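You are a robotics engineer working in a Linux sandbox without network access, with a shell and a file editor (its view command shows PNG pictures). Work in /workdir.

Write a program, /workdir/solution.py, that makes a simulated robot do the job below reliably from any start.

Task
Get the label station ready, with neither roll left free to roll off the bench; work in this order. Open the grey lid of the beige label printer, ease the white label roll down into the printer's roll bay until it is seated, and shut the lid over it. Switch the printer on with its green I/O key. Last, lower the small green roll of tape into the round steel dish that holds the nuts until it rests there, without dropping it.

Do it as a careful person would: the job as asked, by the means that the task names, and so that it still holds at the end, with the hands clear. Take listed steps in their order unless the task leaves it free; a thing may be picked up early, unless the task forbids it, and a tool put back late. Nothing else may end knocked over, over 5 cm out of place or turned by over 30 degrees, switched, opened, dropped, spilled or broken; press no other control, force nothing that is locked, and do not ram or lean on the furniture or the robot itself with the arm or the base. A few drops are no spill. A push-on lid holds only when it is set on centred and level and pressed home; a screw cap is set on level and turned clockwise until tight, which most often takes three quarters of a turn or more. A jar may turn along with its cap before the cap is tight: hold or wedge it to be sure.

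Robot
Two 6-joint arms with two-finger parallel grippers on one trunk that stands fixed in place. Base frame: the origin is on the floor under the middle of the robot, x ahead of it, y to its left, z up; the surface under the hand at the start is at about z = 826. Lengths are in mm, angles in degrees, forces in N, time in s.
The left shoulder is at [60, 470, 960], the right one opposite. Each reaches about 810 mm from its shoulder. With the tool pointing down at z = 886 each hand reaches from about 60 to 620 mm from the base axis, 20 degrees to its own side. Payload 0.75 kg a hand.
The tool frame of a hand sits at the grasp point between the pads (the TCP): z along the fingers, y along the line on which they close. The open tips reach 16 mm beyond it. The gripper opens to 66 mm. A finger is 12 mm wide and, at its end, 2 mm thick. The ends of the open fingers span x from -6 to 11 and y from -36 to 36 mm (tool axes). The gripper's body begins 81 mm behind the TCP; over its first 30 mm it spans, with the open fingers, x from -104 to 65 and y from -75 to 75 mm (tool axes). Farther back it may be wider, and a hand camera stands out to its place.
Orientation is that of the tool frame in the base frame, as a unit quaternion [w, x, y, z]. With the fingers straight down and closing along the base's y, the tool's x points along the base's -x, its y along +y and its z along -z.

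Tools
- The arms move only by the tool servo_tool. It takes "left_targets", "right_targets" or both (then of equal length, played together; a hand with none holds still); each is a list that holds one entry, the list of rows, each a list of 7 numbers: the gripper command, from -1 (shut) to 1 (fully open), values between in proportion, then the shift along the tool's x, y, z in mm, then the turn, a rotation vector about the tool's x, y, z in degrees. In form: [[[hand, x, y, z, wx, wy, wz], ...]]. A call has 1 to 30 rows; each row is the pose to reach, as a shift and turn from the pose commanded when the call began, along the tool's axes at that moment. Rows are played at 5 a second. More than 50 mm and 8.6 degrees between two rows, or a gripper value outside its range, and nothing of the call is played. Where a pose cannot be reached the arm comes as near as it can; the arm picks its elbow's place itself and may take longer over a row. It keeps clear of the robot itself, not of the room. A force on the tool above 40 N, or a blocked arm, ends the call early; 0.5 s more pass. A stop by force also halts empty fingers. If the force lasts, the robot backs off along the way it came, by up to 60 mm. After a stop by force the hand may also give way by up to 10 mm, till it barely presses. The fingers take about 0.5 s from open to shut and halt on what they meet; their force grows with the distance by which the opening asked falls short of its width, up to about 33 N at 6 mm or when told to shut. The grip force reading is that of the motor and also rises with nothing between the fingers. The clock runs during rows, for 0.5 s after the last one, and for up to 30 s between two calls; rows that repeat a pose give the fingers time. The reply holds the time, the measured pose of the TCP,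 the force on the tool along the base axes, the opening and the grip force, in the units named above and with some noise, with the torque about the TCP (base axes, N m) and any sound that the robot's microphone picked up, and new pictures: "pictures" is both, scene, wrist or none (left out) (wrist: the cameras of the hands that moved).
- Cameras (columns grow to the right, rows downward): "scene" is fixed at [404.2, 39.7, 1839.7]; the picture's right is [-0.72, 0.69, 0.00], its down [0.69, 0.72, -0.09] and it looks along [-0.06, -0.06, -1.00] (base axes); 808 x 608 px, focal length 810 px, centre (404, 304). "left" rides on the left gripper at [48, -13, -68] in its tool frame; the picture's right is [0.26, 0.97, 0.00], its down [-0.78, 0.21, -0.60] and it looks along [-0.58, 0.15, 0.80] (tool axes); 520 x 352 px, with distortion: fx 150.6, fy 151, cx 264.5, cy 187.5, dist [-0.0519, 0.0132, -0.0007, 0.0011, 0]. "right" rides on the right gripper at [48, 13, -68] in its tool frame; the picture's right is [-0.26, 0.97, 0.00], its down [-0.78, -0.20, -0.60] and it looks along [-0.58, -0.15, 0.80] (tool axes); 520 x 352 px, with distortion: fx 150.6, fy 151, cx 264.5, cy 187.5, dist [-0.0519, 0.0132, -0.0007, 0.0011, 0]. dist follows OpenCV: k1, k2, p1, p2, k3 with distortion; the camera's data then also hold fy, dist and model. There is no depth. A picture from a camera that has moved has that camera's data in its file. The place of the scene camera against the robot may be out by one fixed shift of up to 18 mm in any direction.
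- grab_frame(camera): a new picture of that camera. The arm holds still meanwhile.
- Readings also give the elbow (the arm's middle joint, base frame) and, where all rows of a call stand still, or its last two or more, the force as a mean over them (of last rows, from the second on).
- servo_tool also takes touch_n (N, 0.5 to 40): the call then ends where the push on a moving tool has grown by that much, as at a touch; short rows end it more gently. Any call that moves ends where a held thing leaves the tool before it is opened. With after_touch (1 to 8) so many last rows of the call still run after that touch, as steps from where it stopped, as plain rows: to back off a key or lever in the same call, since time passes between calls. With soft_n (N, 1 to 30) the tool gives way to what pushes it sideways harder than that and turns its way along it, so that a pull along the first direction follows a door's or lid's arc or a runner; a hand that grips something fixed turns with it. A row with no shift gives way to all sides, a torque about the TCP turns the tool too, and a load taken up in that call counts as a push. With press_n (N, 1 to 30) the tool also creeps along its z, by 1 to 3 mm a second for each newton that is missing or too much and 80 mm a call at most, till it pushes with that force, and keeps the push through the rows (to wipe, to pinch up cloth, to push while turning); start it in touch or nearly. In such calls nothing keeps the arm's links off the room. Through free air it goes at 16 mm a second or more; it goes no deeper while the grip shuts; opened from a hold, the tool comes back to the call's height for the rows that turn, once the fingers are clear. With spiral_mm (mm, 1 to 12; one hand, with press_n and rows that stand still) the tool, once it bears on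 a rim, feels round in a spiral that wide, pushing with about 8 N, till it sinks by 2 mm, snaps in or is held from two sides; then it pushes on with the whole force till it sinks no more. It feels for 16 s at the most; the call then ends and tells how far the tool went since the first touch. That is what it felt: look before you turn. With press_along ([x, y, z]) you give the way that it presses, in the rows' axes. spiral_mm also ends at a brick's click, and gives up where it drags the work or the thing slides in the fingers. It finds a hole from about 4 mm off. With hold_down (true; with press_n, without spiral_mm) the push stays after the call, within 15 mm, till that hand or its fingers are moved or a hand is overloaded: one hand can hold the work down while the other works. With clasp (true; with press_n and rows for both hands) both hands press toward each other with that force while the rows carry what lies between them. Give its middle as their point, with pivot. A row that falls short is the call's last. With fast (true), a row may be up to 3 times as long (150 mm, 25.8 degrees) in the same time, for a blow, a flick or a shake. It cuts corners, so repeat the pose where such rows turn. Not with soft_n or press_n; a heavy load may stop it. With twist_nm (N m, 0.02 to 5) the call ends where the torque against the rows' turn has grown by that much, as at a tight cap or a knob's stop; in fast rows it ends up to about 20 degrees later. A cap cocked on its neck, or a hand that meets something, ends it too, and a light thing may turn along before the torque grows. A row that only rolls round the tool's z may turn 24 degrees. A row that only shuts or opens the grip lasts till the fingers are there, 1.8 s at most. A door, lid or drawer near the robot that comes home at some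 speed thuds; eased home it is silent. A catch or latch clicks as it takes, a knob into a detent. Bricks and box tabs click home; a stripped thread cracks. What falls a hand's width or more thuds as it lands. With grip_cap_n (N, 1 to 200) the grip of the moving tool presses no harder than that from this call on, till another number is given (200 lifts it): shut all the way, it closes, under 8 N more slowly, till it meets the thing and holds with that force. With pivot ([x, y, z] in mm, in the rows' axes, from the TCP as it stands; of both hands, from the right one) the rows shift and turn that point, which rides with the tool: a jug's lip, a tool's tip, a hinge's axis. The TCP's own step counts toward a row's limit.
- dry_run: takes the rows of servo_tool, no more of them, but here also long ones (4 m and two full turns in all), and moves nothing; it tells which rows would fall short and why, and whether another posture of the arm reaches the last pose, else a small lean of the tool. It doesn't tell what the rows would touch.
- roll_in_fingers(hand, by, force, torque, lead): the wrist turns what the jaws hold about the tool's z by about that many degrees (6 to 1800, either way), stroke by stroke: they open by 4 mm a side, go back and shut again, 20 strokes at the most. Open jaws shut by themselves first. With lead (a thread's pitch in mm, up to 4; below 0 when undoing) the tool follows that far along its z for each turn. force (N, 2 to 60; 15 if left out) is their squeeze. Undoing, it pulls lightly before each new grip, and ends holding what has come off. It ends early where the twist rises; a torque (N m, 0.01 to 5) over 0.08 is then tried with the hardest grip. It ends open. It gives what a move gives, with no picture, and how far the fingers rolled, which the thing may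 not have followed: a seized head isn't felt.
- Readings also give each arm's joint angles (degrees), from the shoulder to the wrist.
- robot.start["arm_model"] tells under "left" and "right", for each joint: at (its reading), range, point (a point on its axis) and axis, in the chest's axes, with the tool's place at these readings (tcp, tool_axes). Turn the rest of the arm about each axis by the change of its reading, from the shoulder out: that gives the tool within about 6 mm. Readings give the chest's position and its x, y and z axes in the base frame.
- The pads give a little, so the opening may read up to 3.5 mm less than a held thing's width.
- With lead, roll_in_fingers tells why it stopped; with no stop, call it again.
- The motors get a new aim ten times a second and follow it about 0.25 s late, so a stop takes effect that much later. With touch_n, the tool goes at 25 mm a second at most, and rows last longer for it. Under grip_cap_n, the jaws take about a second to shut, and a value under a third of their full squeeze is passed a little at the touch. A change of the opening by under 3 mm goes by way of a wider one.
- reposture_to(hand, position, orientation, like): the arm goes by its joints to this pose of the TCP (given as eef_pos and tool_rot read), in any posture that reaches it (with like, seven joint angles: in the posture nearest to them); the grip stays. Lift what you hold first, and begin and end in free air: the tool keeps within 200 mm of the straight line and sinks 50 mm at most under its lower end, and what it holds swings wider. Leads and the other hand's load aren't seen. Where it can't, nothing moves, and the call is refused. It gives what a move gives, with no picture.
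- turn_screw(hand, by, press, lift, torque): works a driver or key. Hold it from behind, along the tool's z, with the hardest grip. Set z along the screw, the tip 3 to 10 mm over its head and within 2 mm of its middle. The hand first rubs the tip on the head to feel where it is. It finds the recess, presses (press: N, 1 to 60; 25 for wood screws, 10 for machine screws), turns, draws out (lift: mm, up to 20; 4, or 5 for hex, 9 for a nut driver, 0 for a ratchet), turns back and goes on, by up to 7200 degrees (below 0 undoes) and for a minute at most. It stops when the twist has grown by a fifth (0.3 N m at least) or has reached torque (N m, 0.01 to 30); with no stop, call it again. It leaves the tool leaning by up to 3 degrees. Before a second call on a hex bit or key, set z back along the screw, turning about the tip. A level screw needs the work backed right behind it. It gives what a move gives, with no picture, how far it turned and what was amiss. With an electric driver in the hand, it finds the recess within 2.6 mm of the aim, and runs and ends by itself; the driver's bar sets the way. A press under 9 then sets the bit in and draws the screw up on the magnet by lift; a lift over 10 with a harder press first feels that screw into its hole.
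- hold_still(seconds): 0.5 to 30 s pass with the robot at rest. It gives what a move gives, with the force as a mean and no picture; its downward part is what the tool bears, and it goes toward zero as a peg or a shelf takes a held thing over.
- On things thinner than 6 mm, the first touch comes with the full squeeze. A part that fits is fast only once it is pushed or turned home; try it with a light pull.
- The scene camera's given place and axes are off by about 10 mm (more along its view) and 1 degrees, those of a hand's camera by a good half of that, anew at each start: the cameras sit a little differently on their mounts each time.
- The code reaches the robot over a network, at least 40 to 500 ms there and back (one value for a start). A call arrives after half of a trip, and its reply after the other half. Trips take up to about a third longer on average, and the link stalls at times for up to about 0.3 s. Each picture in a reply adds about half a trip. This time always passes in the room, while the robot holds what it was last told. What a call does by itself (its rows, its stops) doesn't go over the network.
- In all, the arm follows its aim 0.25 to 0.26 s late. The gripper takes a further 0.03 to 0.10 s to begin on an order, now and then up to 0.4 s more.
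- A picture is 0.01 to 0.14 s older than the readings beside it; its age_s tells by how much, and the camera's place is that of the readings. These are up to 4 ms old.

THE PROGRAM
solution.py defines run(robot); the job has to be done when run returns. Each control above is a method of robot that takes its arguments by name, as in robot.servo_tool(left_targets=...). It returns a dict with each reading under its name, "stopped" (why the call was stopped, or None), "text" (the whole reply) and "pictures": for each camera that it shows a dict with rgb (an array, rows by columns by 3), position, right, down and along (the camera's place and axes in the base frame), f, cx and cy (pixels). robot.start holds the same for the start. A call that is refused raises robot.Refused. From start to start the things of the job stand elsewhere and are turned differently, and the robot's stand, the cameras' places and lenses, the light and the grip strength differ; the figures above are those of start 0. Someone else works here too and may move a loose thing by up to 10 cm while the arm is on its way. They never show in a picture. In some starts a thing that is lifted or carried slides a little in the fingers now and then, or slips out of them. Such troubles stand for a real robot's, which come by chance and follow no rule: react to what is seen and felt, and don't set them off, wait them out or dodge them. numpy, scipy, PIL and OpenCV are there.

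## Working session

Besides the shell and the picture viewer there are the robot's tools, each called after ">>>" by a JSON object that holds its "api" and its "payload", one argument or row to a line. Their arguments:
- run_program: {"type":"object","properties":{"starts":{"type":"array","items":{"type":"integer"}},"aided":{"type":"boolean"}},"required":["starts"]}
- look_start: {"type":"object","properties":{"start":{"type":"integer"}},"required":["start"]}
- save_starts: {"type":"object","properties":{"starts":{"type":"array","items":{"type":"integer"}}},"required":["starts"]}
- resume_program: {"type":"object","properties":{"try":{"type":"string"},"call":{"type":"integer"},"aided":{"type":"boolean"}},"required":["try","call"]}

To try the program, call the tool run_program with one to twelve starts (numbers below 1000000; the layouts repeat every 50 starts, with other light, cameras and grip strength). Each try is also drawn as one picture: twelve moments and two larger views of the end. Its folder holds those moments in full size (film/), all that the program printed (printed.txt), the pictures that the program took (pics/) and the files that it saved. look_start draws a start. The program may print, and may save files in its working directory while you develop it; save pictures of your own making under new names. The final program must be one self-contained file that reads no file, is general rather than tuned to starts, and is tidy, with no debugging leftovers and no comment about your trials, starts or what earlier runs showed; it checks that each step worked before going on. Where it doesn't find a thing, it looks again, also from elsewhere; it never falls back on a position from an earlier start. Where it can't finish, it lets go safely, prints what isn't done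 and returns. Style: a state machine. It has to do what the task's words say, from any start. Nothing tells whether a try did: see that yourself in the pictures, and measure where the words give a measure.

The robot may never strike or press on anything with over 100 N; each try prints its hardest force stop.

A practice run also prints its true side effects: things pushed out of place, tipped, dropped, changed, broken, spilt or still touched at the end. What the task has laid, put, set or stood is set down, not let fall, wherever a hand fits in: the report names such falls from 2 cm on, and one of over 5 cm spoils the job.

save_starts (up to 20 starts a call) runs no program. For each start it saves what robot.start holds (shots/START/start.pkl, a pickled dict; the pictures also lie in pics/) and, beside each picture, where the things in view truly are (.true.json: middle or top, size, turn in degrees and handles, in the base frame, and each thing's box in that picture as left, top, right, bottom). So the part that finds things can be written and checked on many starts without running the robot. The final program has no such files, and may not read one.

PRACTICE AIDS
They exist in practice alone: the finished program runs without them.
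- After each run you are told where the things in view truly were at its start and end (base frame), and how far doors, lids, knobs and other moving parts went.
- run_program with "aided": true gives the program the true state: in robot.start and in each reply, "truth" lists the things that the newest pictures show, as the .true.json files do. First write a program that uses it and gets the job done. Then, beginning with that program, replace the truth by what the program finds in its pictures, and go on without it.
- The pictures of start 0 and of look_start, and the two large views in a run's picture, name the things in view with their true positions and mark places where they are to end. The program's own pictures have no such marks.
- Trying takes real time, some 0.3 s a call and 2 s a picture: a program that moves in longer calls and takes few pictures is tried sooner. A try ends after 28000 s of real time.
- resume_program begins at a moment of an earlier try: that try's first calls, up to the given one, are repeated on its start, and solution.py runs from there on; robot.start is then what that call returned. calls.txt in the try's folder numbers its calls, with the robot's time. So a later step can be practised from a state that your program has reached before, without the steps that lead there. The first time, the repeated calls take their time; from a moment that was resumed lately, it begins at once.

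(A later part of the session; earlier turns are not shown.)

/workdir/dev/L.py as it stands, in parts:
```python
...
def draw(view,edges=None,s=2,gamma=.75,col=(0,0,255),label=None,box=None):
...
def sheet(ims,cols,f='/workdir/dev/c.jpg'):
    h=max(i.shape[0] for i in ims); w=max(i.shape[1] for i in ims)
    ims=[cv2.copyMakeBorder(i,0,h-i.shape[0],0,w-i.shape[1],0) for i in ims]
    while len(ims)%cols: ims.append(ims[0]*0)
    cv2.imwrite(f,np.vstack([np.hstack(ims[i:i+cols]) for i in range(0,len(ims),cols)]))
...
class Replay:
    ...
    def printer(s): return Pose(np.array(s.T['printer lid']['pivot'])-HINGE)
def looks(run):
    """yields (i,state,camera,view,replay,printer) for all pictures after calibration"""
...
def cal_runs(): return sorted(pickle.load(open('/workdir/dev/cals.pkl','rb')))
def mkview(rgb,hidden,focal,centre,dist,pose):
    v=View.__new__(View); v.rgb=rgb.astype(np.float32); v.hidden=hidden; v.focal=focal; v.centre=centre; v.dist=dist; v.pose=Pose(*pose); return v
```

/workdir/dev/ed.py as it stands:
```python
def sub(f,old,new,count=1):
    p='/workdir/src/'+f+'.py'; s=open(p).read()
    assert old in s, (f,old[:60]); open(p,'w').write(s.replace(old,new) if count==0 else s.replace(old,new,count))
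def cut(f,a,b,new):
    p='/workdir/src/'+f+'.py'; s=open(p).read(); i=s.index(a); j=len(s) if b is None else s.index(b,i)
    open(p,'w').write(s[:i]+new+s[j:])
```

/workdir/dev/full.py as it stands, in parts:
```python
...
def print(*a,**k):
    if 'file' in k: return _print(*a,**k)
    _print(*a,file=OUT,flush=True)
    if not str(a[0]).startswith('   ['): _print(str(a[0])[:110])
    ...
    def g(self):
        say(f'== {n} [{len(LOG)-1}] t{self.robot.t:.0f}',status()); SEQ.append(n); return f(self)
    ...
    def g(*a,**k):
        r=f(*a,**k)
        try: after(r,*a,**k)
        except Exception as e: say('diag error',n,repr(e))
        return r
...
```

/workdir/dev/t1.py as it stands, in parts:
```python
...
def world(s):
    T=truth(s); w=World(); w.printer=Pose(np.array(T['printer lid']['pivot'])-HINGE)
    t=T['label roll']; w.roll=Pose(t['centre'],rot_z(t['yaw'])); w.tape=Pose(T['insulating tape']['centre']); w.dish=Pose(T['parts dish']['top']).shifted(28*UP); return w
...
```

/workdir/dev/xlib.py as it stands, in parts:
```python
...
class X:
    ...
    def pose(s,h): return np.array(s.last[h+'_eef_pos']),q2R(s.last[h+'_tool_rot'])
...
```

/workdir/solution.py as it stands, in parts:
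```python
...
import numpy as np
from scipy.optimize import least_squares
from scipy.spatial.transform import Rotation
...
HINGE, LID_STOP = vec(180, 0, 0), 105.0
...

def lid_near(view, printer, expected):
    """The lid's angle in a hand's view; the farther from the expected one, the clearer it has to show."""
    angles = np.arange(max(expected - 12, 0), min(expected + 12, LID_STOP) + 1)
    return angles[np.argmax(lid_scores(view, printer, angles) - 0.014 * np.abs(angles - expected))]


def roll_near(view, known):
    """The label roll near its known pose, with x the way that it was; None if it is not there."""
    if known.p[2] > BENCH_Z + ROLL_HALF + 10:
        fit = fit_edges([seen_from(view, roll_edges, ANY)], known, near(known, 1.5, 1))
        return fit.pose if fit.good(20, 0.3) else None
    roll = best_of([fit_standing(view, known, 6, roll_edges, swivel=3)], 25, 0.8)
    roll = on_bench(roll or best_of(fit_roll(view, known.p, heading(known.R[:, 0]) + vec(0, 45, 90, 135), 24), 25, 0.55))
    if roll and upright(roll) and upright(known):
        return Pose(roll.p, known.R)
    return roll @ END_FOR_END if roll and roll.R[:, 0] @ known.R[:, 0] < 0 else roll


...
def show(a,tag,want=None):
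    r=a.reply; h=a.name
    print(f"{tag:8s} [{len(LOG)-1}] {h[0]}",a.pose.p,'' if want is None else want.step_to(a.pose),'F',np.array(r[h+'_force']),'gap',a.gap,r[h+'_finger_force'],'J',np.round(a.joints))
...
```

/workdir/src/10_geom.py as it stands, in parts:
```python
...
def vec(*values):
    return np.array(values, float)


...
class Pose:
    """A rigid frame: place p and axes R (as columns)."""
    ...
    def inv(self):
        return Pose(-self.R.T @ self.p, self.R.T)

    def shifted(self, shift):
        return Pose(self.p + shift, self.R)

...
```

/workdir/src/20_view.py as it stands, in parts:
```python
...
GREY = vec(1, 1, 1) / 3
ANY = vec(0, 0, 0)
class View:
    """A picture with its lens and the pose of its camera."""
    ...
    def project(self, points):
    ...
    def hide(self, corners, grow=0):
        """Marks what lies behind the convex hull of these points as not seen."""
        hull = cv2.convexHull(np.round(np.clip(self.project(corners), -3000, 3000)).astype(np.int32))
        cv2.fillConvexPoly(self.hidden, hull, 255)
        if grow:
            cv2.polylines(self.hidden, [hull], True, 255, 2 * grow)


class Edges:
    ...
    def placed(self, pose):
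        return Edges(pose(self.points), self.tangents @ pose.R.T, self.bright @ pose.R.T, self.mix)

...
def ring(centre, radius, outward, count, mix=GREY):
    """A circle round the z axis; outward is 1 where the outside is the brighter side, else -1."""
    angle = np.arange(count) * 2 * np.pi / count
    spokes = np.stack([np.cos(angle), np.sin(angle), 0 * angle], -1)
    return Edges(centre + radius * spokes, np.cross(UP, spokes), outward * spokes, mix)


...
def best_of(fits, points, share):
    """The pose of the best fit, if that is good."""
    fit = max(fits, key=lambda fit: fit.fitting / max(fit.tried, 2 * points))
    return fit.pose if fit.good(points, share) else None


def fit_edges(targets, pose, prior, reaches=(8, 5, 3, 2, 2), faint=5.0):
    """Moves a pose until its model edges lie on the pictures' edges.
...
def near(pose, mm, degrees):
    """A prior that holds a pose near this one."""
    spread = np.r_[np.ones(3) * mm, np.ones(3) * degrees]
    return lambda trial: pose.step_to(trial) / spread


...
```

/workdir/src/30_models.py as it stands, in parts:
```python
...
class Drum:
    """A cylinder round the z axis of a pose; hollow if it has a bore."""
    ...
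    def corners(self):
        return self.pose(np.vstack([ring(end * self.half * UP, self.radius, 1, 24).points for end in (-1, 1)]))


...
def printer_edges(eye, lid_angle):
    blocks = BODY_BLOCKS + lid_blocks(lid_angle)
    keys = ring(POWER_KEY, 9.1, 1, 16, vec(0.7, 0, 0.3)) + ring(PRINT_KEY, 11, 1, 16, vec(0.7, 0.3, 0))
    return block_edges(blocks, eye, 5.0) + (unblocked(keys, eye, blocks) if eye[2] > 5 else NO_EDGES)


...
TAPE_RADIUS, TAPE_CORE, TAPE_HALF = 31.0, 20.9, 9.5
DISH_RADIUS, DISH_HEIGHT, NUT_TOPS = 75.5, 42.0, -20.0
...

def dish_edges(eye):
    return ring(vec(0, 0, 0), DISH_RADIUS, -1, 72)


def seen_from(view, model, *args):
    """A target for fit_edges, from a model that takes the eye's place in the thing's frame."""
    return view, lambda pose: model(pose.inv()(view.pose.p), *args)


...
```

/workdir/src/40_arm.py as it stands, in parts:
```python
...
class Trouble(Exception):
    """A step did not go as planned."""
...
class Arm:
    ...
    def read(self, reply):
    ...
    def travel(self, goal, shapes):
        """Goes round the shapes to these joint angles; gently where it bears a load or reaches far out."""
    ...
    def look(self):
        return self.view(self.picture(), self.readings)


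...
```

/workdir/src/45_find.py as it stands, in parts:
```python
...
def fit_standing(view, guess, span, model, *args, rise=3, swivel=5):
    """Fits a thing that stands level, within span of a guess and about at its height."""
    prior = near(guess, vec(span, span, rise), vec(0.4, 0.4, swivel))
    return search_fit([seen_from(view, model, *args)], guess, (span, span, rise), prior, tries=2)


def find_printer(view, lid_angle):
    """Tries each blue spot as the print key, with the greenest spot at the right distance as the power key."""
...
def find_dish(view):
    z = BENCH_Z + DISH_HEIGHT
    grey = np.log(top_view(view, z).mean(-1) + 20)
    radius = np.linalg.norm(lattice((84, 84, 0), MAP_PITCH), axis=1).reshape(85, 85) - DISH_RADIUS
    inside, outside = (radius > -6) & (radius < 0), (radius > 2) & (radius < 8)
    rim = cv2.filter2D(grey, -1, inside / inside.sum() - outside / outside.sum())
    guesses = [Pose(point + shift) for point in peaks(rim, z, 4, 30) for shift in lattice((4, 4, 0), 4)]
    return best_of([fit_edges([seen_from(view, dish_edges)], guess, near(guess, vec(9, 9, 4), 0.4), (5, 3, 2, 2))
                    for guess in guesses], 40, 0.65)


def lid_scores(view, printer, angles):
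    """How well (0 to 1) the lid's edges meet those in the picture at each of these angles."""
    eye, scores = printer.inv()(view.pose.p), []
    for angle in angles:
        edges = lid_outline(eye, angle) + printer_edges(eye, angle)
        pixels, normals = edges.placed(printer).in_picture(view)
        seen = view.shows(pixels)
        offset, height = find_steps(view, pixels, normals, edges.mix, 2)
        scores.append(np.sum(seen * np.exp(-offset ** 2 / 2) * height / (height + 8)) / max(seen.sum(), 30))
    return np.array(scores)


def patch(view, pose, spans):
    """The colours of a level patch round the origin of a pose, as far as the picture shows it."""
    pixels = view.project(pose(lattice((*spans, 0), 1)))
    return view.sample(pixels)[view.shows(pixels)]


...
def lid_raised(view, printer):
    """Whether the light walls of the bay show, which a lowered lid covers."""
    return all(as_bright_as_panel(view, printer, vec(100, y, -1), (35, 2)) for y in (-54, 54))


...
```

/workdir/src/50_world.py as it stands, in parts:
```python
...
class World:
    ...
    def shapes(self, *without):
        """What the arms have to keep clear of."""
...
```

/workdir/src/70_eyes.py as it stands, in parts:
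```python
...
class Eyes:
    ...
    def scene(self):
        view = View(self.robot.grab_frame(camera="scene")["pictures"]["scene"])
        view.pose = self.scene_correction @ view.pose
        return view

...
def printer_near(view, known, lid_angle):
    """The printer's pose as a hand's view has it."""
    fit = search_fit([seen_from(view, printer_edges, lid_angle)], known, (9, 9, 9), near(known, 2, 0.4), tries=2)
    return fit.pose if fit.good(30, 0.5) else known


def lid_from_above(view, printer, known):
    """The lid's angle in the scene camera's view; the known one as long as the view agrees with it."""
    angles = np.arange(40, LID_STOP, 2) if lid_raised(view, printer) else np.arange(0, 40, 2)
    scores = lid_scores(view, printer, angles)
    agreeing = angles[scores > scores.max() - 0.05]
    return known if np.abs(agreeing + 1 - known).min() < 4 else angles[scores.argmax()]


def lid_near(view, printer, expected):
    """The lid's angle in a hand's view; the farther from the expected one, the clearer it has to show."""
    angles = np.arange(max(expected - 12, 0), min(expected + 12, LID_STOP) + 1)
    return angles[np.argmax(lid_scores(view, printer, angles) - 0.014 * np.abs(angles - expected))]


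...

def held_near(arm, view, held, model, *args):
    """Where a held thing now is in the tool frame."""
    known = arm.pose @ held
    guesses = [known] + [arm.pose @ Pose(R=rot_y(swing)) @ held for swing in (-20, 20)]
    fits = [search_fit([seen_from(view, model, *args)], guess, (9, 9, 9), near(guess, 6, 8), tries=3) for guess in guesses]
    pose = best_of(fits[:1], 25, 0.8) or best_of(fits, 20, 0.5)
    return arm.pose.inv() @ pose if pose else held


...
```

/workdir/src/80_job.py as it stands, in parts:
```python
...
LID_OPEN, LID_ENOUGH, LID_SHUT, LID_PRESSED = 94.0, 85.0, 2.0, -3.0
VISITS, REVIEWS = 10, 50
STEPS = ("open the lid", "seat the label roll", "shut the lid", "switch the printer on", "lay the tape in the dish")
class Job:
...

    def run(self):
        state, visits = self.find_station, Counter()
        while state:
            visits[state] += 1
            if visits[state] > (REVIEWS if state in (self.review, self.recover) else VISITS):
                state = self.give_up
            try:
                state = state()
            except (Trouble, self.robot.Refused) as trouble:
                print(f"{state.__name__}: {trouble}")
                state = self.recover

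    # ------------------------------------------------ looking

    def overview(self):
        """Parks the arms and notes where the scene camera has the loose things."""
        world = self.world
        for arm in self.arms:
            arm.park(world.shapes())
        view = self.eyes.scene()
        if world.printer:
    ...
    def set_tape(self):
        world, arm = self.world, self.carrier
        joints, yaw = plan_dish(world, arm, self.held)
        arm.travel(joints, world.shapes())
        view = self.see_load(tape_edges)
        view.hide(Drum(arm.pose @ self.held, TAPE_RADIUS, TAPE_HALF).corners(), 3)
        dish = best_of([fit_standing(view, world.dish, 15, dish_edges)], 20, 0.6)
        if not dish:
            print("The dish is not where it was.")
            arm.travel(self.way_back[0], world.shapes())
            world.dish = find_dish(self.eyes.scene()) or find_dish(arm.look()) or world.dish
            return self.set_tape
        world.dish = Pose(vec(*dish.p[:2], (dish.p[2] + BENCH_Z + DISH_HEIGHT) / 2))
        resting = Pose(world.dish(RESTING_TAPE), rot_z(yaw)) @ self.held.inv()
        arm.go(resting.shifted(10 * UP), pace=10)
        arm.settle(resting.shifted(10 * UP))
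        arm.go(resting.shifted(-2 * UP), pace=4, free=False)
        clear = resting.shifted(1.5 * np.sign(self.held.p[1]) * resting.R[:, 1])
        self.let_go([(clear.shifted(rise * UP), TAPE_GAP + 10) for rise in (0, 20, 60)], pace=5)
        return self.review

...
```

View /workdir/dev/c.jpg

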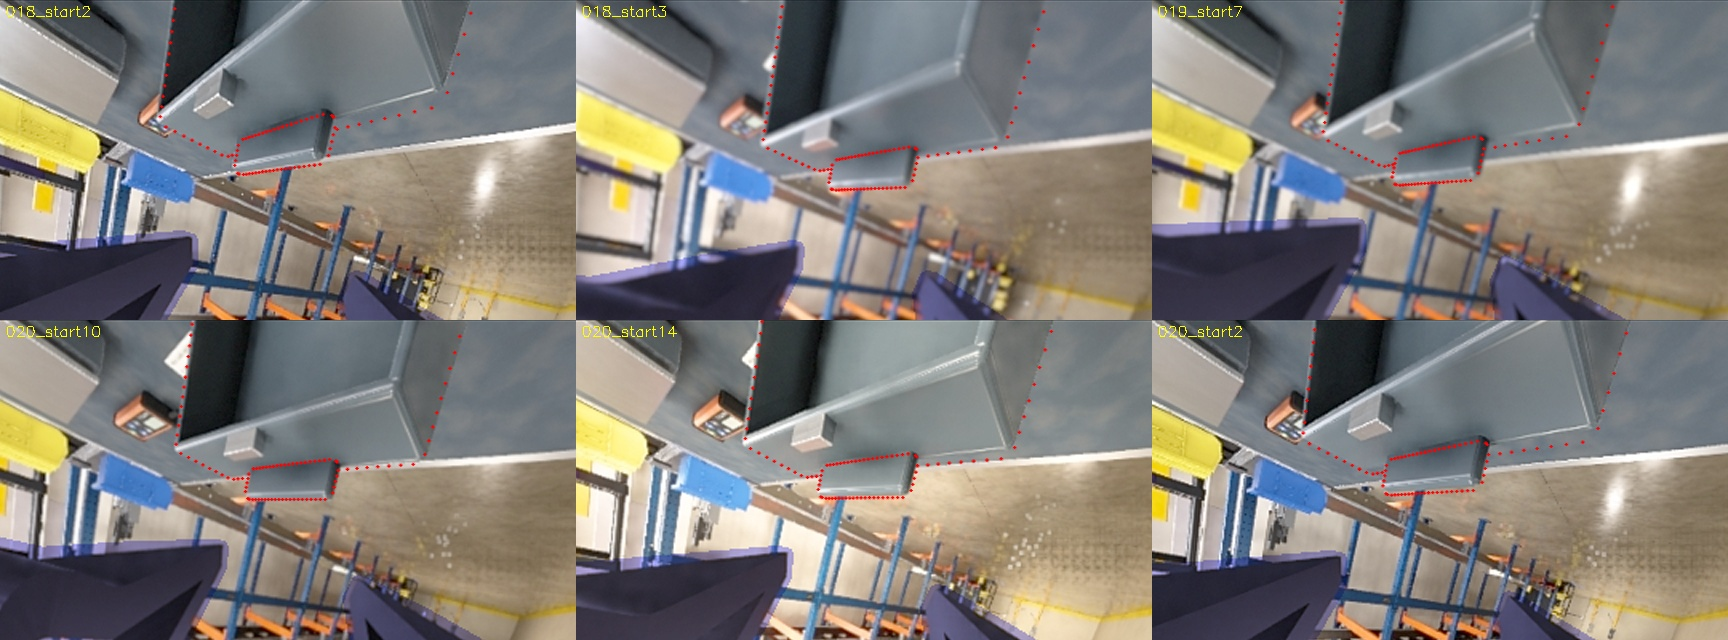

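```bash
cd /workdir; cat > /tmp/e.py <<'EOF'
exec(open('/workdir/dev/ed.py').read())
sub('70_eyes','''    return angles[np.argmax(lid_scores(view, printer, angles) - 0.014 * np.abs(angles - expected))]
''','''    fits = [fit_edges([seen_from(view, lid_outline, angle)], printer, near(printer, 2, 0.3), (5, 3, 2), 3)
            for angle in angles]
    shares = np.array([fit.fitting / max(fit.tried, 30) for fit in fits])
    return angles[np.argmax(np.convolve(np.pad(shares, 1, "edge"), np.ones(3) / 3, "valid") - 0.01 * np.abs(angles - expected))]
''')
cut('80_job','        dish = best_of([fit_standing(view, world.dish','        resting = Pose(','''        dish = dish_near(view, world.dish)
        if not dish and not self.setbacks:
            arm.travel(self.way_back[0], world.shapes())
            world.dish = find_dish(self.eyes.scene()) or find_dish(arm.look()) or world.dish
            raise Trouble("the dish did not show under the hand; it has been looked for again")
        world.dish = dish or world.dish
''')
sub('70_eyes','def held_near','''def dish_near(view, known):
    dish = best_of([fit_standing(view, known, 15, dish_edges, ANY)], 20, 0.65)
    return dish and Pose(vec(*dish.p[:2], (dish.p[2] + known.p[2]) / 2))


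def held_near''')
sub('30_models','''def dish_edges(eye):
    return ring(vec(0, 0, 0), DISH_RADIUS, -1, 72)''','''def dish_edges(eye, mix=GREY):
    return ring(vec(0, 0, 0), DISH_RADIUS, -1, 72, mix)''')
cut('45_find','    return best_of([fit_edges([seen_from(view, dish_edges)]','def lid_scores','''    fits = [fit_edges([seen_from(view, dish_edges)], guess, near(guess, vec(9, 9, 4), 0.4), (5, 3, 2, 2))
            for guess in guesses]
    dish = best_of(fits, 40, 0.65)
    return dish and Pose(vec(*dish.p[:2], z))


''')
cut('80_job','    def run(self):','    # ------------------------------------------------ looking','''    def run(self):
        state, visits, troubles = self.find_station, Counter(), Counter()
        while state:
            visits[state] += 1
            worn_out = visits[state] > (REVIEWS if state in (self.review, self.recover) else VISITS)
            if worn_out or max(troubles.values(), default=0) > REPEATS:
                state = self.give_up
            try:
                state = state()
            except (Trouble, self.robot.Refused) as trouble:
                print(f"{state.__name__}: {trouble}")
                troubles[state, str(trouble)] += 1
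                state = self.recover

''')
sub('80_job','VISITS, REVIEWS = 10, 50','VISITS, REVIEWS, REPEATS = 12, 50, 5')
EOF
python3 /tmp/e.py
cat > dev/t44.py <<'EOF'
exec(open('dev/L.py').read())
D=pickle.load(open('/tmp/lidv.pkl','rb')); o={'open':[], 'shut':[], 'above':[]}
for run,i,s,cam,t,*va,P in D:
    v=mkview(*va); P=Pose(*P)
    if cam=='scene': o['above'].append((round(t),int(lid_from_above(v,P,92)),int(lid_from_above(v,P,0))))
    elif s=='review': continue
    elif t>20: o['open'].append([int(lid_near(v,P,e)-round(t)) for e in(86,92,100)])
    else: o['shut'].append(int(lid_near(v,printer_near(v,P,0),0)))
for k in o: print(k,o[k])
for run in cal_runs():
    for i,s,cam,v,rp,P in looks(run):
        if s=='set_tape' and cam!='scene':
            known=P@Pose([135,-205,-35]); known=Pose(vec(*known.p[:2],868)); t=Pose(rp.T['insulating tape']['centre']).shifted(P.p-rp.printer().p)
            v.hide(Drum(t,TAPE_RADIUS,TAPE_HALF).corners(),3); r=[]
            for mix in (GREY,ANY):
                f=fit_standing(v,known,15,dish_edges,mix); r.append(f'{f.fitting}/{f.tried} {np.round(f.pose.p-known.p,1)}')
            f=fit_standing(v,known.shifted(vec(40,30,0)),15,dish_edges,ANY); g=fit_standing(v,known.shifted(vec(-35,30,0)),15,dish_edges,ANY)
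            print(run,cam,*r,'wrong',round(f.fitting/max(f.tried,1),2),round(g.fitting/max(g.tried,1),2))
EOF
python3 dev/t44.py
```

```text
open [[0, 0, 0], [-2, 0, 0], [-2, 0, 0], [0, 0, 0], [0, 0, 1], [0, 0, 1], [-3, -1, -1], [-1, 0, 0], [0, 0, 0], [1, 1, 1], [-3, 0, 0], [-1, -1, -1], [-1, -1, -1], [-1, -1, 0], [-1, -1, -1], [0, 0, 0], [-1, -1, -1], [0, 0, 0], [0, 0, 0], [0, 0, 1], [-1, -1, -1], [-6, 0, 0], [0, 0, 1], [1, 1, 1], [0, 0, 0], [0, 0, 1], [-1, 0, 0], [-1, -1, 0], [0, 0, 0], [-1, -1, -1], [-2, -2, -2], [-1, -1, -1], [-1, 0, 0], [0, 0, 0], [0, 0, 1], [0, 0, 0], [-1, -1, -1], [0, 0, 0], [0, 0, 1], [0, 0, 1], [-1, -1, -1], [-1, -1, -1]]
shut [0, 0, 0, 0, 0, 0, 0, 0, 0, 0, 0, 0, 0, 1, 0, 0, 0, 0, 0, 0, 0, 0, 0, 0, 0, 0, 0, 0, 0, 0, 0, 0, 0]
above [(91, 92, 90), (91, 92, 90), (91, 92, 88), (91, 92, 90), (91, 92, 90), (92, 92, 84), (92, 92, 84), (92, 92, 84), (92, 92, 84), (92, 92, 84), (93, 92, 90), (93, 92, 90), (93, 92, 90), (92, 92, 90), (93, 92, 92), (92, 92, 88), (92, 92, 90), (92, 92, 90), (92, 92, 90), (93, 92, 90), (92, 92, 80), (92, 92, 90), (92, 92, 90), (92, 92, 90), (91, 92, 88), (91, 92, 88), (91, 92, 88), (91, 92, 88), (91, 92, 88), (92, 92, 88), (92, 92, 88), (92, 92, 88), (92, 92, 84), (102, 92, 98), (102, 92, 100), (102, 92, 100), (102, 92, 100), (102, 92, 100), (102, 92, 100), (102, 92, 100), (102, 92, 100), (102, 92, 100), (102, 92, 100), (102, 92, 100), (102, 92, 100), (93, 92, 90), (93, 92, 90), (93, 92, 90), (91, 92, 88), (91, 92, 88), (91, 92, 88), (92, 92, 86), (93, 92, 86), (92, 92, 90), (92, 92, 90), (93, 92, 90), (92, 92, 88), (92, 92, 88), (92, 92, 88), (92, 92, 88), (92, 92, 88), (92, 92, 90), (94, 92, 90), (94, 92, 90), (94, 92, 90), (92, 92, 90), (92, 92, 90), (92, 92, 90), (93, 92, 90), (93, 92, 90), (93, 92, 90), (93, 92, 84), (93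, 92, 84), (93, 92, 84), (93, 92, 90), (93, 92, 92), (93, 92, 92), (93, 92, 92), (92, 92, 90), (92, 92, 90), (93, 92, 90), (92, 92, 86), (92, 92, 86), (93, 92, 90), (93, 92, 90), (94, 92, 90), (93, 92, 90), (93, 92, 90), (92, 92, 102), (92, 92, 104), (92, 92, 90), (92, 92, 90), (92, 92, 90), (92, 92, 92), (93, 92, 90), (93, 92, 90), (94, 92, 90), (93, 92, 90), (93, 92, 90), (93, 92, 90), (92, 92, 104), (92, 92, 104), (92, 92, 104), (92, 92, 74), (92, 92, 74), (92, 92, 90)]
018_start1 right 35/36 [ 1.1 -0.5 -0.6] 35/36 [ 1.1 -0.5 -0.6] wrong 0.23 0.29
018_start12 right 27/27 [2.  0.1 0.3] 27/27 [2.  0.1 0.3] wrong 0.22 0.55
018_start2 right 45/45 [ 1.   0.5 -0.6] 45/45 [ 1.   0.5 -0.6] wrong 0.31 0.38
018_start3 right 37/38 [2.6 1.6 0.2] 37/38 [2.6 1.6 0.2] wrong 0.16 0.42
018_start4 right 39/44 [1.  0.5 0.1] 40/44 [ 1.   0.5 -0. ] wrong 0.28 0.22
018_start5 right 47/47 [ 2.5  0.2 -0.1] 47/47 [ 2.5  0.2 -0.1] wrong 0.27 0.2
018_start6 right 29/36 [-1.5 -1.5 -1.9] 33/36 [-1.4 -1.4 -1.9] wrong 0.17 0.33
018_start8 right 34/35 [1.3 0.4 1.6] 34/35 [1.3 0.4 1.6] wrong 0.18 0.37
019_start13 right 33/33 [ 0.4  0.4 -0.6] 33/33 [ 0.4  0.4 -0.6] wrong 0.19 0.29
019_start14 right 37/37 [ 1.1  0.1 -0.3] 37/37 [ 1.1  0.1 -0.3] wrong 0.21 0.22
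019_start15 right 42/42 [ 1.4 -1.1 -2.3] 42/42 [ 1.4 -1.1 -2.3] wrong 0.26 0.33
019_start7 right 46/46 [ 2.1  0.4 -0.2] 46/46 [ 2.1  0.4 -0.2] wrong 0.32 0.31
019_start9 right 46/46 [-0.9 -0.7 -3.6] 46/46 [-0.9 -0.7 -3.6] wrong 0.28 0.3
020_start10 right 18/30 [ 3.3 -1.  -3.6] 23/30 [ 3.2 -1.3 -3.6] wrong 0.22 0.48
020_start11 right 27/27 [-1.3 -1.9 -1.6] 20/29 [ 4.2 -0.4 -3.5] wrong 0.33 0.45
020_start14 right 35/36 [ 1.2  0.  -0.1] 35/36 [ 1.2  0.  -0.1] wrong 0.24 0.28
020_start16 right 25/32 [ 2.  -3.3 -1.1] 25/32 [ 2.  -3.3 -1.1] wrong 0.31 0.46
020_start17 right 43/43 [-0.5 -0.2 -0.2] 43/43 [-0.5 -0.2 -0.2] wrong 0.26 0.28
020_start18 right 35/35 [-0.3 -1.7 -0.9] 34/37 [ 2.7  0.4 -4.4] wrong 0.28 0.5
020_start19 right 34/34 [ 1.3  0.2 -0.7] 34/34 [ 1.3  0.2 -0.7] wrong 0.31 0.43
020_start2 right 45/45 [ 1.   0.2 -1.5] 45/45 [ 1.   0.2 -1.5] wrong 0.33 0.31
021_start54 right 46/46 [ 3.2 -0.1  0.6] 46/46 [ 3.2 -0.1  0.6] wrong 0.19 0.23
021_start56 right 32/35 [-0.2 -3.2 -1.1] 32/35 [-0.2 -3.2 -1.1] wrong 0.24 0.3
021_start58 right 35/36 [1.4 0.8 0.8] 33/36 [ 2.9 -0.9 -1.8] wrong 0.24 0.48
021_start59 right 44/44 [-0.9 -1.4 -3.2] 44/44 [-0.9 -1.4 -3.1] wrong 0.26 0.26
021_start62 right 26/29 [1.9 0.2 0.3] 26/28 [1.9 0.2 0.3] wrong 0.28 0.58
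021_start63 right 44/44 [ 0.4  0.  -1.1] 44/44 [ 0.4 -0.  -1.2] wrong 0.2 0.41
021_start65 right 14/16 [ 1.9 -0.3 -1.8] 14/16 [ 1.9 -0.3 -1.8] wrong 0.2 0.19
021_start65 right 44/44 [ 1.8 -1.  -2.1] 39/44 [ 2.6 -0.4 -1.7] wrong 0.28 0.15
022_start60 right 26/28 [ 1.4 -1.  -4.5] 23/30 [ 3.5  3.  -2.9] wrong 0.52 0.42
022_start60 right 28/29 [ 1.9 -1.3 -4.5] 28/29 [ 1.9 -1.3 -4.5] wrong 0.46 0.54
022_start62 right 25/27 [2.8 1.8 0.2] 26/27 [2.8 1.7 0.1] wrong 0.26 0.52
022_start9 right 44/45 [ 0.5 -0.2 -3. ] 44/45 [ 0.5 -0.2 -3. ] wrong 0.24 0.16
```

```bash
cd /workdir; cat > /tmp/e.py <<'EOF'
exec(open('/workdir/dev/ed.py').read())
sub('30_models','''def dish_edges(eye, mix=GREY):
    return ring(vec(0, 0, 0), DISH_RADIUS, -1, 72, mix)''','''def dish_edges(eye):
    return ring(vec(0, 0, 0), DISH_RADIUS, -1, 72)''')
sub('70_eyes','fit_standing(view, known, 15, dish_edges, ANY)], 20, 0.65)','fit_standing(view, known, 15, dish_edges, rise=6)], 16, 0.58)')
cut('70_eyes','def lid_near','def roll_near','''def lid_near(view, printer, expected):
    """The lid's angle in a hand's view; the farther from the expected one, the clearer it has to show."""
    angles = np.arange(max(expected - 20, 0), min(expected + 20, LID_STOP) + 1)
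    fits = [fit_edges([seen_from(view, lid_outline, angle)], printer, near(printer, 2, 0.3), (5, 3, 2), 3)
            for angle in angles]
    shares = uniform_filter1d([fit.fitting / max(fit.tried, 30) for fit in fits], 3)
    return angles[np.argmax(shares - 0.01 * np.abs(angles - expected))]


''')
sub('00_head','from scipy.optimize','from scipy.ndimage import uniform_filter1d\nfrom scipy.optimize')
EOF
python3 /tmp/e.py; cat src/*.py > solution.py; python3 -c "import solution"; python3 -m pyflakes solution.py 2>&1 | head; awk 'length>120' solution.py | wc -l
```

```text
python3.13: No module named pyflakes
14
```

>>> {"api": "run_program", "payload": {
  "starts": [51,53,55,57,61,64]
}}

```text
start 51: the program ran to its end; ended at 350 s after 155 calls; force stops 0; side effects: none; picture: runs/023_start51/film.png
truly, at the start (base frame, mm): printer lid middle [407.0, 145.0, 928.0], turned to -0.0 degrees (shut 0.0, open 105.0); label roll middle [237.0, -71.0, 864.0], turned -94.0 degrees; printer power key middle [305.0, 185.0, 901.0], slid to -0.0 (shut 0.0, open 2.0); insulating tape middle [298.0, -167.0, 835.0], turned -158.0 degrees; parts dish top [440.0, -60.0, 840.0], turned -90.0 degrees; print key middle [305.0, 105.0, 901.0], slid to -0.0 (shut 0.0, open 2.0); label printer middle [367.0, 145.0, 864.0], turned -90.0 degrees; nut middle [410.0, -72.0, 844.0], turned 25.0 degrees; nut middle [438.0, -63.0, 844.0], turned 2.0 degrees; nut middle [444.0, -91.0, 844.0], turned -90.0 degrees; nut middle [432.0, -30.0, 844.0], turned -21.0 degrees; steel parts dish middle [440.0, -60.0, 847.0], turned -90.0 degrees; nut middle [466.0, -76.0, 844.0], turned -67.0 degrees; nut middle [470.0, -49.0, 844.0], turned -44.0 degrees; barcode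 scanner middle [588.0, 10.0, 922.0], turned -90.0 degrees; label printer plug middle [535.0, 313.0, 906.0], turned 0.0 degrees
truly, at the end (base frame, mm): printer lid middle [407.0, 145.0, 928.0], turned to -0.0 degrees (shut 0.0, open 105.0); printer power key middle [305.0, 185.0, 901.0], slid to -0.0 (shut 0.0, open 2.0); insulating tape middle [443.0, -59.0, 857.0], turned -160.0 degrees; parts dish top [440.0, -60.0, 840.0], turned -90.0 degrees; scale power key middle [272.0, -510.0, 869.0], slid to -0.0 (shut 0.0, open 2.0); tare key middle [272.0, -550.0, 869.0], slid to -0.0 (shut 0.0, open 2.0); parts scale middle [375.0, -435.0, 863.0], turned -90.0 degrees; label printer plug middle [535.0, 313.0, 906.0], turned 0.0 degrees
truly, parts that move: printer lid turns from 0 (shut) to 105 (open) degrees: -0 at the start, -0 to 95.4 on the way, -0 at the end; printer power key slides from 0 (shut) to 2 (open) mm: -0 at the start, -0 to 1.5 on the way, -0 at the end; print key slides from 0 (shut) to 2 (open) mm: -0 at the start, -0 to -0 on the way, -0 at the end; scale power key slides from 0 (shut) to 2 (open) mm: -0 at the start, -0 to -0 on the way, -0 at the end; tare key slides from 0 (shut) to 2 (open) mm: -0 at the start, -0 to -0 on the way, -0 at the end; scanner trigger slides from 0 (shut) to 4 (open) mm: -0 at the start, -0 to -0 on the way, -0 at the end; left bench drawer slides from 0 (shut) to 360 (open) mm: 0 at the start, 0 to 0 on the way, 0 at the end
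A thing is not where it was; looking again.
The label station is ready.

start 53: the program ran to its end; ended at 302 s after 143 calls; force stops 0; side effects: none; picture: runs/023_start53/film.png
truly, at the start (base frame, mm): printer lid middle [457.0, 95.0, 928.0], turned to -0.0 degrees (shut 0.0, open 105.0); label roll middle [295.0, -93.0, 864.0], turned -61.0 degrees; printer power key middle [355.0, 135.0, 901.0], slid to -0.0 (shut 0.0, open 2.0); insulating tape middle [441.0, -248.0, 835.0], turned -43.0 degrees; parts dish top [490.0, -110.0, 840.0], turned -90.0 degrees; print key middle [355.0, 55.0, 901.0], slid to -0.0 (shut 0.0, open 2.0); label printer middle [417.0, 95.0, 864.0], turned -90.0 degrees; nut middle [460.0, -122.0, 844.0], turned 25.0 degrees; nut middle [482.0, -80.0, 844.0], turned -21.0 degrees; nut middle [488.0, -113.0, 844.0], turned 2.0 degrees; nut middle [494.0, -141.0, 844.0], turned -90.0 degrees; steel parts dish middle [490.0, -110.0, 847.0], turned -90.0 degrees; nut middle [516.0, -126.0, 844.0], turned -67.0 degrees; nut middle [520.0, -99.0, 844.0], turned -44.0 degrees; label printer plug middle [585.0, 263.0, 906.0], turned 0.0 degrees; barcode scanner middle [638.0, -40.0, 922.0], turned -90.0 degrees
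truly, at the end (base frame, mm): printer lid middle [457.0, 95.0, 928.0], turned to -0.0 degrees (shut 0.0, open 105.0); printer's roll bay top [458.0, 95.0, 838.0], turned -90.0 degrees; printer power key middle [355.0, 135.0, 901.0], slid to -0.0 (shut 0.0, open 2.0); insulating tape middle [492.0, -109.0, 857.0], turned -44.0 degrees; parts dish top [490.0, -110.0, 840.0], turned -90.0 degrees; scale power key middle [322.0, -560.0, 869.0], slid to -0.0 (shut 0.0, open 2.0); tare key middle [322.0, -600.0, 869.0], slid to -0.0 (shut 0.0, open 2.0); parts scale middle [425.0, -485.0, 863.0], turned -90.0 degrees
truly, parts that move: printer lid turns from 0 (shut) to 105 (open) degrees: -0 at the start, -0 to 94.3 on the way, -0 at the end; printer power key slides from 0 (shut) to 2 (open) mm: -0 at the start, -0 to 1.5 on the way, -0 at the end; print key slides from 0 (shut) to 2 (open) mm: -0 at the start, -0 to -0 on the way, -0 at the end; scale power key slides from 0 (shut) to 2 (open) mm: -0 at the start, -0 to -0 on the way, -0 at the end; tare key slides from 0 (shut) to 2 (open) mm: -0 at the start, -0 to -0 on the way, -0 at the end; scanner trigger slides from 0 (shut) to 4 (open) mm: -0 at the start, -0 to -0 on the way, -0 at the end; left bench drawer slides from 0 (shut) to 360 (open) mm: 0 at the start, 0 to 0 on the way, 0 at the end
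The label station is ready.

start 55: the program ran to its end; ended at 344 s after 163 calls; force stops 0; side effects: none; picture: runs/023_start55/film.png
truly, at the start (base frame, mm): printer lid middle [457.0, 95.0, 928.0], turned to -0.0 degrees (shut 0.0, open 105.0); label roll middle [302.0, -61.0, 864.0], turned 110.0 degrees; printer power key middle [355.0, 135.0, 901.0], slid to -0.0 (shut 0.0, open 2.0); insulating tape middle [296.0, -225.0, 835.0], turned 122.0 degrees; parts dish top [490.0, -110.0, 840.0], turned -90.0 degrees; print key middle [355.0, 55.0, 901.0], slid to -0.0 (shut 0.0, open 2.0); label printer middle [417.0, 95.0, 864.0], turned -90.0 degrees; nut middle [460.0, -122.0, 844.0], turned 25.0 degrees; nut middle [482.0, -80.0, 844.0], turned -21.0 degrees; nut middle [488.0, -113.0, 844.0], turned 2.0 degrees; nut middle [494.0, -141.0, 844.0], turned -90.0 degrees; steel parts dish middle [490.0, -110.0, 847.0], turned -90.0 degrees; nut middle [516.0, -126.0, 844.0], turned -67.0 degrees; nut middle [520.0, -99.0, 844.0], turned -44.0 degrees; label printer plug middle [585.0, 263.0, 906.0], turned 0.0 degrees; label printer cord middle [559.0, 187.0, 836.0]
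truly, at the end (base frame, mm): printer lid middle [457.0, 95.0, 928.0], turned to -0.0 degrees (shut 0.0, open 105.0); printer's roll bay top [458.0, 95.0, 838.0], turned -90.0 degrees; printer power key middle [355.0, 135.0, 901.0], slid to -0.0 (shut 0.0, open 2.0); insulating tape middle [492.0, -110.0, 857.0], turned 138.0 degrees; parts dish top [490.0, -110.0, 840.0], turned -90.0 degrees; scale power key middle [322.0, -560.0, 869.0], slid to -0.0 (shut 0.0, open 2.0); tare key middle [322.0, -600.0, 869.0], slid to -0.0 (shut 0.0, open 2.0); parts scale middle [425.0, -485.0, 863.0], turned -90.0 degrees
truly, parts that move: printer lid turns from 0 (shut) to 105 (open) degrees: -0 at the start, -0 to 92.9 on the way, -0 at the end; printer power key slides from 0 (shut) to 2 (open) mm: -0 at the start, -0 to 1.5 on the way, -0 at the end; print key slides from 0 (shut) to 2 (open) mm: -0 at the start, -0 to -0 on the way, -0 at the end; scale power key slides from 0 (shut) to 2 (open) mm: -0 at the start, -0 to -0 on the way, -0 at the end; tare key slides from 0 (shut) to 2 (open) mm: -0 at the start, -0 to -0 on the way, -0 at the end; scanner trigger slides from 0 (shut) to 4 (open) mm: -0 at the start, -0 to -0 on the way, -0 at the end; left bench drawer slides from 0 (shut) to 360 (open) mm: 0 at the start, 0 to 0 on the way, 0 at the end
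The label station is ready.

start 57: the program ran to its end; ended at 578 s after 265 calls; force stops 0; side effects: none; picture: runs/023_start57/film.png
truly, at the start (base frame, mm): printer lid middle [507.0, 45.0, 928.0], turned to -0.0 degrees (shut 0.0, open 105.0); label roll middle [397.0, -234.0, 864.0], turned -24.0 degrees; printer power key middle [405.0, 85.0, 901.0], slid to -0.0 (shut 0.0, open 2.0); insulating tape middle [523.0, -292.0, 835.0], turned -97.0 degrees; parts dish top [540.0, -160.0, 840.0], turned -90.0 degrees; print key middle [405.0, 5.0, 901.0], slid to -0.0 (shut 0.0, open 2.0); nut middle [510.0, -172.0, 844.0], turned 25.0 degrees; nut middle [538.0, -163.0, 844.0], turned 2.0 degrees; nut middle [544.0, -191.0, 844.0], turned -90.0 degrees; nut middle [532.0, -130.0, 844.0], turned -21.0 degrees; steel parts dish middle [540.0, -160.0, 847.0], turned -90.0 degrees; nut middle [566.0, -176.0, 844.0], turned -67.0 degrees; nut middle [570.0, -149.0, 844.0], turned -44.0 degrees; label printer middle [467.0, 45.0, 864.0], turned -90.0 degrees
truly, at the end (base frame, mm): printer lid middle [507.0, 45.0, 928.0], turned to -0.0 degrees (shut 0.0, open 105.0); printer's roll bay top [508.0, 45.0, 838.0], turned -90.0 degrees; printer power key middle [405.0, 85.0, 901.0], slid to -0.0 (shut 0.0, open 2.0); insulating tape middle [523.0, -292.0, 835.0], turned -97.0 degrees; parts dish top [540.0, -160.0, 840.0], turned -90.0 degrees; scale power key middle [372.0, -610.0, 869.0], slid to -0.0 (shut 0.0, open 2.0); tare key middle [372.0, -650.0, 869.0], slid to -0.0 (shut 0.0, open 2.0); parts scale middle [475.0, -535.0, 863.0], turned -90.0 degrees
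truly, parts that move: printer lid turns from 0 (shut) to 105 (open) degrees: -0 at the start, -0 to 93.3 on the way, -0 at the end; printer power key slides from 0 (shut) to 2 (open) mm: -0 at the start, -0 to -0 on the way, -0 at the end; print key slides from 0 (shut) to 2 (open) mm: -0 at the start, -0 to -0 on the way, -0 at the end; scale power key slides from 0 (shut) to 2 (open) mm: -0 at the start, -0 to -0 on the way, -0 at the end; tare key slides from 0 (shut) to 2 (open) mm: -0 at the start, -0 to -0 on the way, -0 at the end; left bench drawer slides from 0 (shut) to 360 (open) mm: 0 at the start, 0 to 0 on the way, 0 at the end; scanner trigger slides from 0 (shut) to 4 (open) mm: -0 at the start, -0 to -0 on the way, -0 at the end
Not done: shut the lid; switch the printer on; lay the tape in the dish.

start 61: the program ran to its end; ended at 345 s after 166 calls; force stops 0; side effects: none; picture: runs/023_start61/film.png
truly, at the start (base frame, mm): printer lid middle [507.0, 95.0, 928.0], turned to -0.0 degrees (shut 0.0, open 105.0); label roll middle [391.0, -76.0, 864.0], turned 13.0 degrees; printer power key middle [405.0, 135.0, 901.0], slid to -0.0 (shut 0.0, open 2.0); insulating tape middle [362.0, -229.0, 835.0], turned 107.0 degrees; parts dish top [540.0, -110.0, 840.0], turned -90.0 degrees; print key middle [405.0, 55.0, 901.0], slid to -0.0 (shut 0.0, open 2.0); label printer middle [467.0, 95.0, 864.0], turned -90.0 degrees; nut middle [510.0, -122.0, 844.0], turned 25.0 degrees; nut middle [532.0, -80.0, 844.0], turned -21.0 degrees; nut middle [538.0, -113.0, 844.0], turned 2.0 degrees; nut middle [544.0, -141.0, 844.0], turned -90.0 degrees; steel parts dish middle [540.0, -110.0, 847.0], turned -90.0 degrees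; nut middle [566.0, -126.0, 844.0], turned -67.0 degrees; nut middle [570.0, -99.0, 844.0], turned -44.0 degrees
truly, at the end (base frame, mm): printer lid middle [507.0, 95.0, 928.0], turned to -0.0 degrees (shut 0.0, open 105.0); printer's roll bay top [508.0, 95.0, 838.0], turned -90.0 degrees; printer power key middle [405.0, 135.0, 901.0], slid to -0.0 (shut 0.0, open 2.0); insulating tape middle [541.0, -109.0, 857.0], turned 105.0 degrees; parts dish top [540.0, -110.0, 840.0], turned -90.0 degrees; scale power key middle [372.0, -560.0, 869.0], slid to -0.0 (shut 0.0, open 2.0); tare key middle [372.0, -600.0, 869.0], slid to -0.0 (shut 0.0, open 2.0); parts scale middle [475.0, -485.0, 863.0], turned -90.0 degrees
truly, parts that move: printer lid turns from 0 (shut) to 105 (open) degrees: -0 at the start, -0 to 94 on the way, -0 at the end; printer power key slides from 0 (shut) to 2 (open) mm: -0 at the start, -0 to 1.4 on the way, -0 at the end; print key slides from 0 (shut) to 2 (open) mm: -0 at the start, -0 to -0 on the way, -0 at the end; scale power key slides from 0 (shut) to 2 (open) mm: -0 at the start, -0 to -0 on the way, -0 at the end; tare key slides from 0 (shut) to 2 (open) mm: -0 at the start, -0 to -0 on the way, -0 at the end; scanner trigger slides from 0 (shut) to 4 (open) mm: -0 at the start, -0 to -0 on the way, -0 at the end; left bench drawer slides from 0 (shut) to 360 (open) mm: 0 at the start, 0 to 0 on the way, 0 at the end
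The label station is ready.

start 64: the program ran to its end; ended at 349 s after 170 calls; force stops 0; side effects: none; picture: runs/023_start64/film.png
truly, at the start (base frame, mm): printer lid middle [457.0, 95.0, 928.0], turned to -0.0 degrees (shut 0.0, open 105.0); label roll middle [304.0, -169.0, 864.0], turned 43.0 degrees; printer power key middle [355.0, 135.0, 901.0], slid to -0.0 (shut 0.0, open 2.0); insulating tape middle [419.0, -260.0, 835.0], turned -137.0 degrees; parts dish top [490.0, -110.0, 840.0], turned -90.0 degrees; print key middle [355.0, 55.0, 901.0], slid to -0.0 (shut 0.0, open 2.0); label printer middle [417.0, 95.0, 864.0], turned -90.0 degrees; nut middle [460.0, -122.0, 844.0], turned 25.0 degrees; nut middle [482.0, -80.0, 844.0], turned -21.0 degrees; nut middle [488.0, -113.0, 844.0], turned 2.0 degrees; nut middle [494.0, -141.0, 844.0], turned -90.0 degrees; steel parts dish middle [490.0, -110.0, 847.0], turned -90.0 degrees; nut middle [516.0, -126.0, 844.0], turned -67.0 degrees; nut middle [520.0, -99.0, 844.0], turned -44.0 degrees; label printer plug middle [585.0, 263.0, 906.0], turned 0.0 degrees; label printer cord middle [559.0, 187.0, 836.0]
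truly, at the end (base frame, mm): printer lid middle [457.0, 95.0, 928.0], turned to -0.0 degrees (shut 0.0, open 105.0); printer power key middle [355.0, 135.0, 901.0], slid to -0.0 (shut 0.0, open 2.0); insulating tape middle [493.0, -110.0, 857.0], turned -120.0 degrees; parts dish top [490.0, -110.0, 840.0], turned -90.0 degrees; scale power key middle [322.0, -560.0, 869.0], slid to -0.0 (shut 0.0, open 2.0); tare key middle [322.0, -600.0, 869.0], slid to -0.0 (shut 0.0, open 2.0); parts scale middle [425.0, -485.0, 863.0], turned -90.0 degrees
truly, parts that move: printer lid turns from 0 (shut) to 105 (open) degrees: -0 at the start, -0 to 93.5 on the way, -0 at the end; printer power key slides from 0 (shut) to 2 (open) mm: -0 at the start, -0 to 1.5 on the way, -0 at the end; print key slides from 0 (shut) to 2 (open) mm: -0 at the start, -0 to -0 on the way, -0 at the end; scale power key slides from 0 (shut) to 2 (open) mm: -0 at the start, -0 to -0 on the way, -0 at the end; tare key slides from 0 (shut) to 2 (open) mm: -0 at the start, -0 to -0 on the way, -0 at the end; scanner trigger slides from 0 (shut) to 4 (open) mm: -0 at the start, -0 to -0 on the way, -0 at the end; left bench drawer slides from 0 (shut) to 360 (open) mm: 0 at the start, 0 to 0 on the way, 0 at the end
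The label station is ready.
```

```bash
cd /workdir; ls runs/023_start57/pics | grep -c png; ls runs/023_start57/pics | grep png | tr '\n' ' '; sed -n '125,160p' runs/023_start57/calls.txt | cut -c1-170; cat runs/023_start57/pics/$(ls runs/023_start57/pics | grep scene.json | tail -1)
```

```text
68
000_left.png 000_right.png 000_scene.png 005_scene.png 009_left.png 012_left.png 015_left.png 017_left.png 020_left.png 025_right.png 027_right.png 030_right.png 032_right.png 035_right.png 038_scene.png 039_scene.png 043_left.png 053_left.png 062_scene.png 067_right.png 069_right.png 071_right.png 078_right.png 082_right.png 088_scene.png 093_left.png 095_left.png 097_left.png 105_left.png 113_left.png 120_left.png 123_left.png 126_scene.png 135_left.png 146_scene.png 149_left.png 157_left.png 162_scene.png 165_left.png 169_left.png 175_scene.png 178_left.png 182_left.png 188_scene.png 191_left.png 195_left.png 201_scene.png 204_left.png 209_left.png 215_scene.png 218_left.png 222_left.png 228_scene.png 231_left.png 238_left.png 244_scene.png 247_left.png 254_left.png 260_scene.png 263_left.png 269_left.png 275_scene.png 278_left.png 283_left.png 288_scene.png 291_left.png 295_left.png 300_scene.png 125 299.8 s servo_tool
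126 301.1 s servo_tool
127 302.4 s servo_tool
128 304.1 s servo_tool
129 306.3 s servo_tool
130 306.6 s grab_frame
131 308.6 s reposture_to
132 310.6 s reposture_to
133 312.5 s reposture_to
134 314.5 s reposture_to
135 314.8 s grab_frame
136 319.1 s servo_tool
137 322.9 s reposture_to
138 323.2 s grab_frame
139 327.2 s servo_tool
140 329.0 s servo_tool
141 331.0 s servo_tool
142 331.3 s grab_frame
143 333.3 s reposture_to
144 335.3 s reposture_to
145 337.2 s reposture_to
146 339.2 s reposture_to
147 339.5 s grab_frame
148 344.9 s servo_tool
149 348.7 s reposture_to
150 349.1 s grab_frame
151 353.1 s servo_tool
152 354.9 s servo_tool
153 356.9 s servo_tool
154 357.3 s grab_frame
155 359.2 s reposture_to
156 361.2 s reposture_to
157 363.1 s reposture_to
158 365.1 s reposture_to
159 365.4 s grab_frame
160 370.0 s servo_tool
{"position": [603.1, 32.2, 1957.2], "right": [0.2688, 0.9632, 0.0], "down": [0.9358, -0.2612, -0.2366], "along": [-0.2279, 0.0636, -0.9716], "f": 829.9, "cx": 404.0, "cy": 304.0, "age_s": 0.106}
```

```bash
cd /workdir; cat >> dev/L.py <<'EOF'
def pic(run,name):
    d=json.load(open(f'/workdir/runs/{run}/pics/{name}.json')); d['rgb']=cv2.imread(f'/workdir/runs/{run}/pics/{name}.png')[:,:,::-1]; return d
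EOF
cat > dev/t45.py <<'EOF'
exec(open('dev/L.py').read())
ims=[]
for n in('039_scene','146_scene','162_scene'):
    v=View(pic('023_start57',n)); P=find_printer(v,0); a=np.arange(0,40,2)
    print(n,P.p,lid_raised(v,P),[round(float(np.median(patch(v,P@Pose([100,y,-1]),(35,2)))/np.median(patch(v,P@Pose([-14,0,-1]),(1,50)))),2) for y in(-54,54)],lid_scores(v,P,a)[:8],lid_from_above(v,P,0))
    c=v.project(P([80,0,0])).astype(int)
    ims.append(draw(v,printer_edges(P.inv()(v.pose.p),0).placed(P),3,1,box=(c[0]-90,c[1]-90,c[0]+90,c[1]+90),label=n))
sheet(ims,3)
EOF
python3 dev/t45.py
```

```text
039_scene [395.82  39.71 903.96] False [0.46, 0.41] [0.79 0.79 0.85 0.78 0.66 0.55 0.55 0.54] 4
146_scene [395.82  39.7  903.98] False [0.46, 0.41] [0.78 0.79 0.85 0.79 0.66 0.55 0.55 0.54] 4
162_scene [395.87  39.69 904.11] False [0.46, 0.41] [0.79 0.79 0.85 0.77 0.65 0.55 0.55 0.54] 4
```

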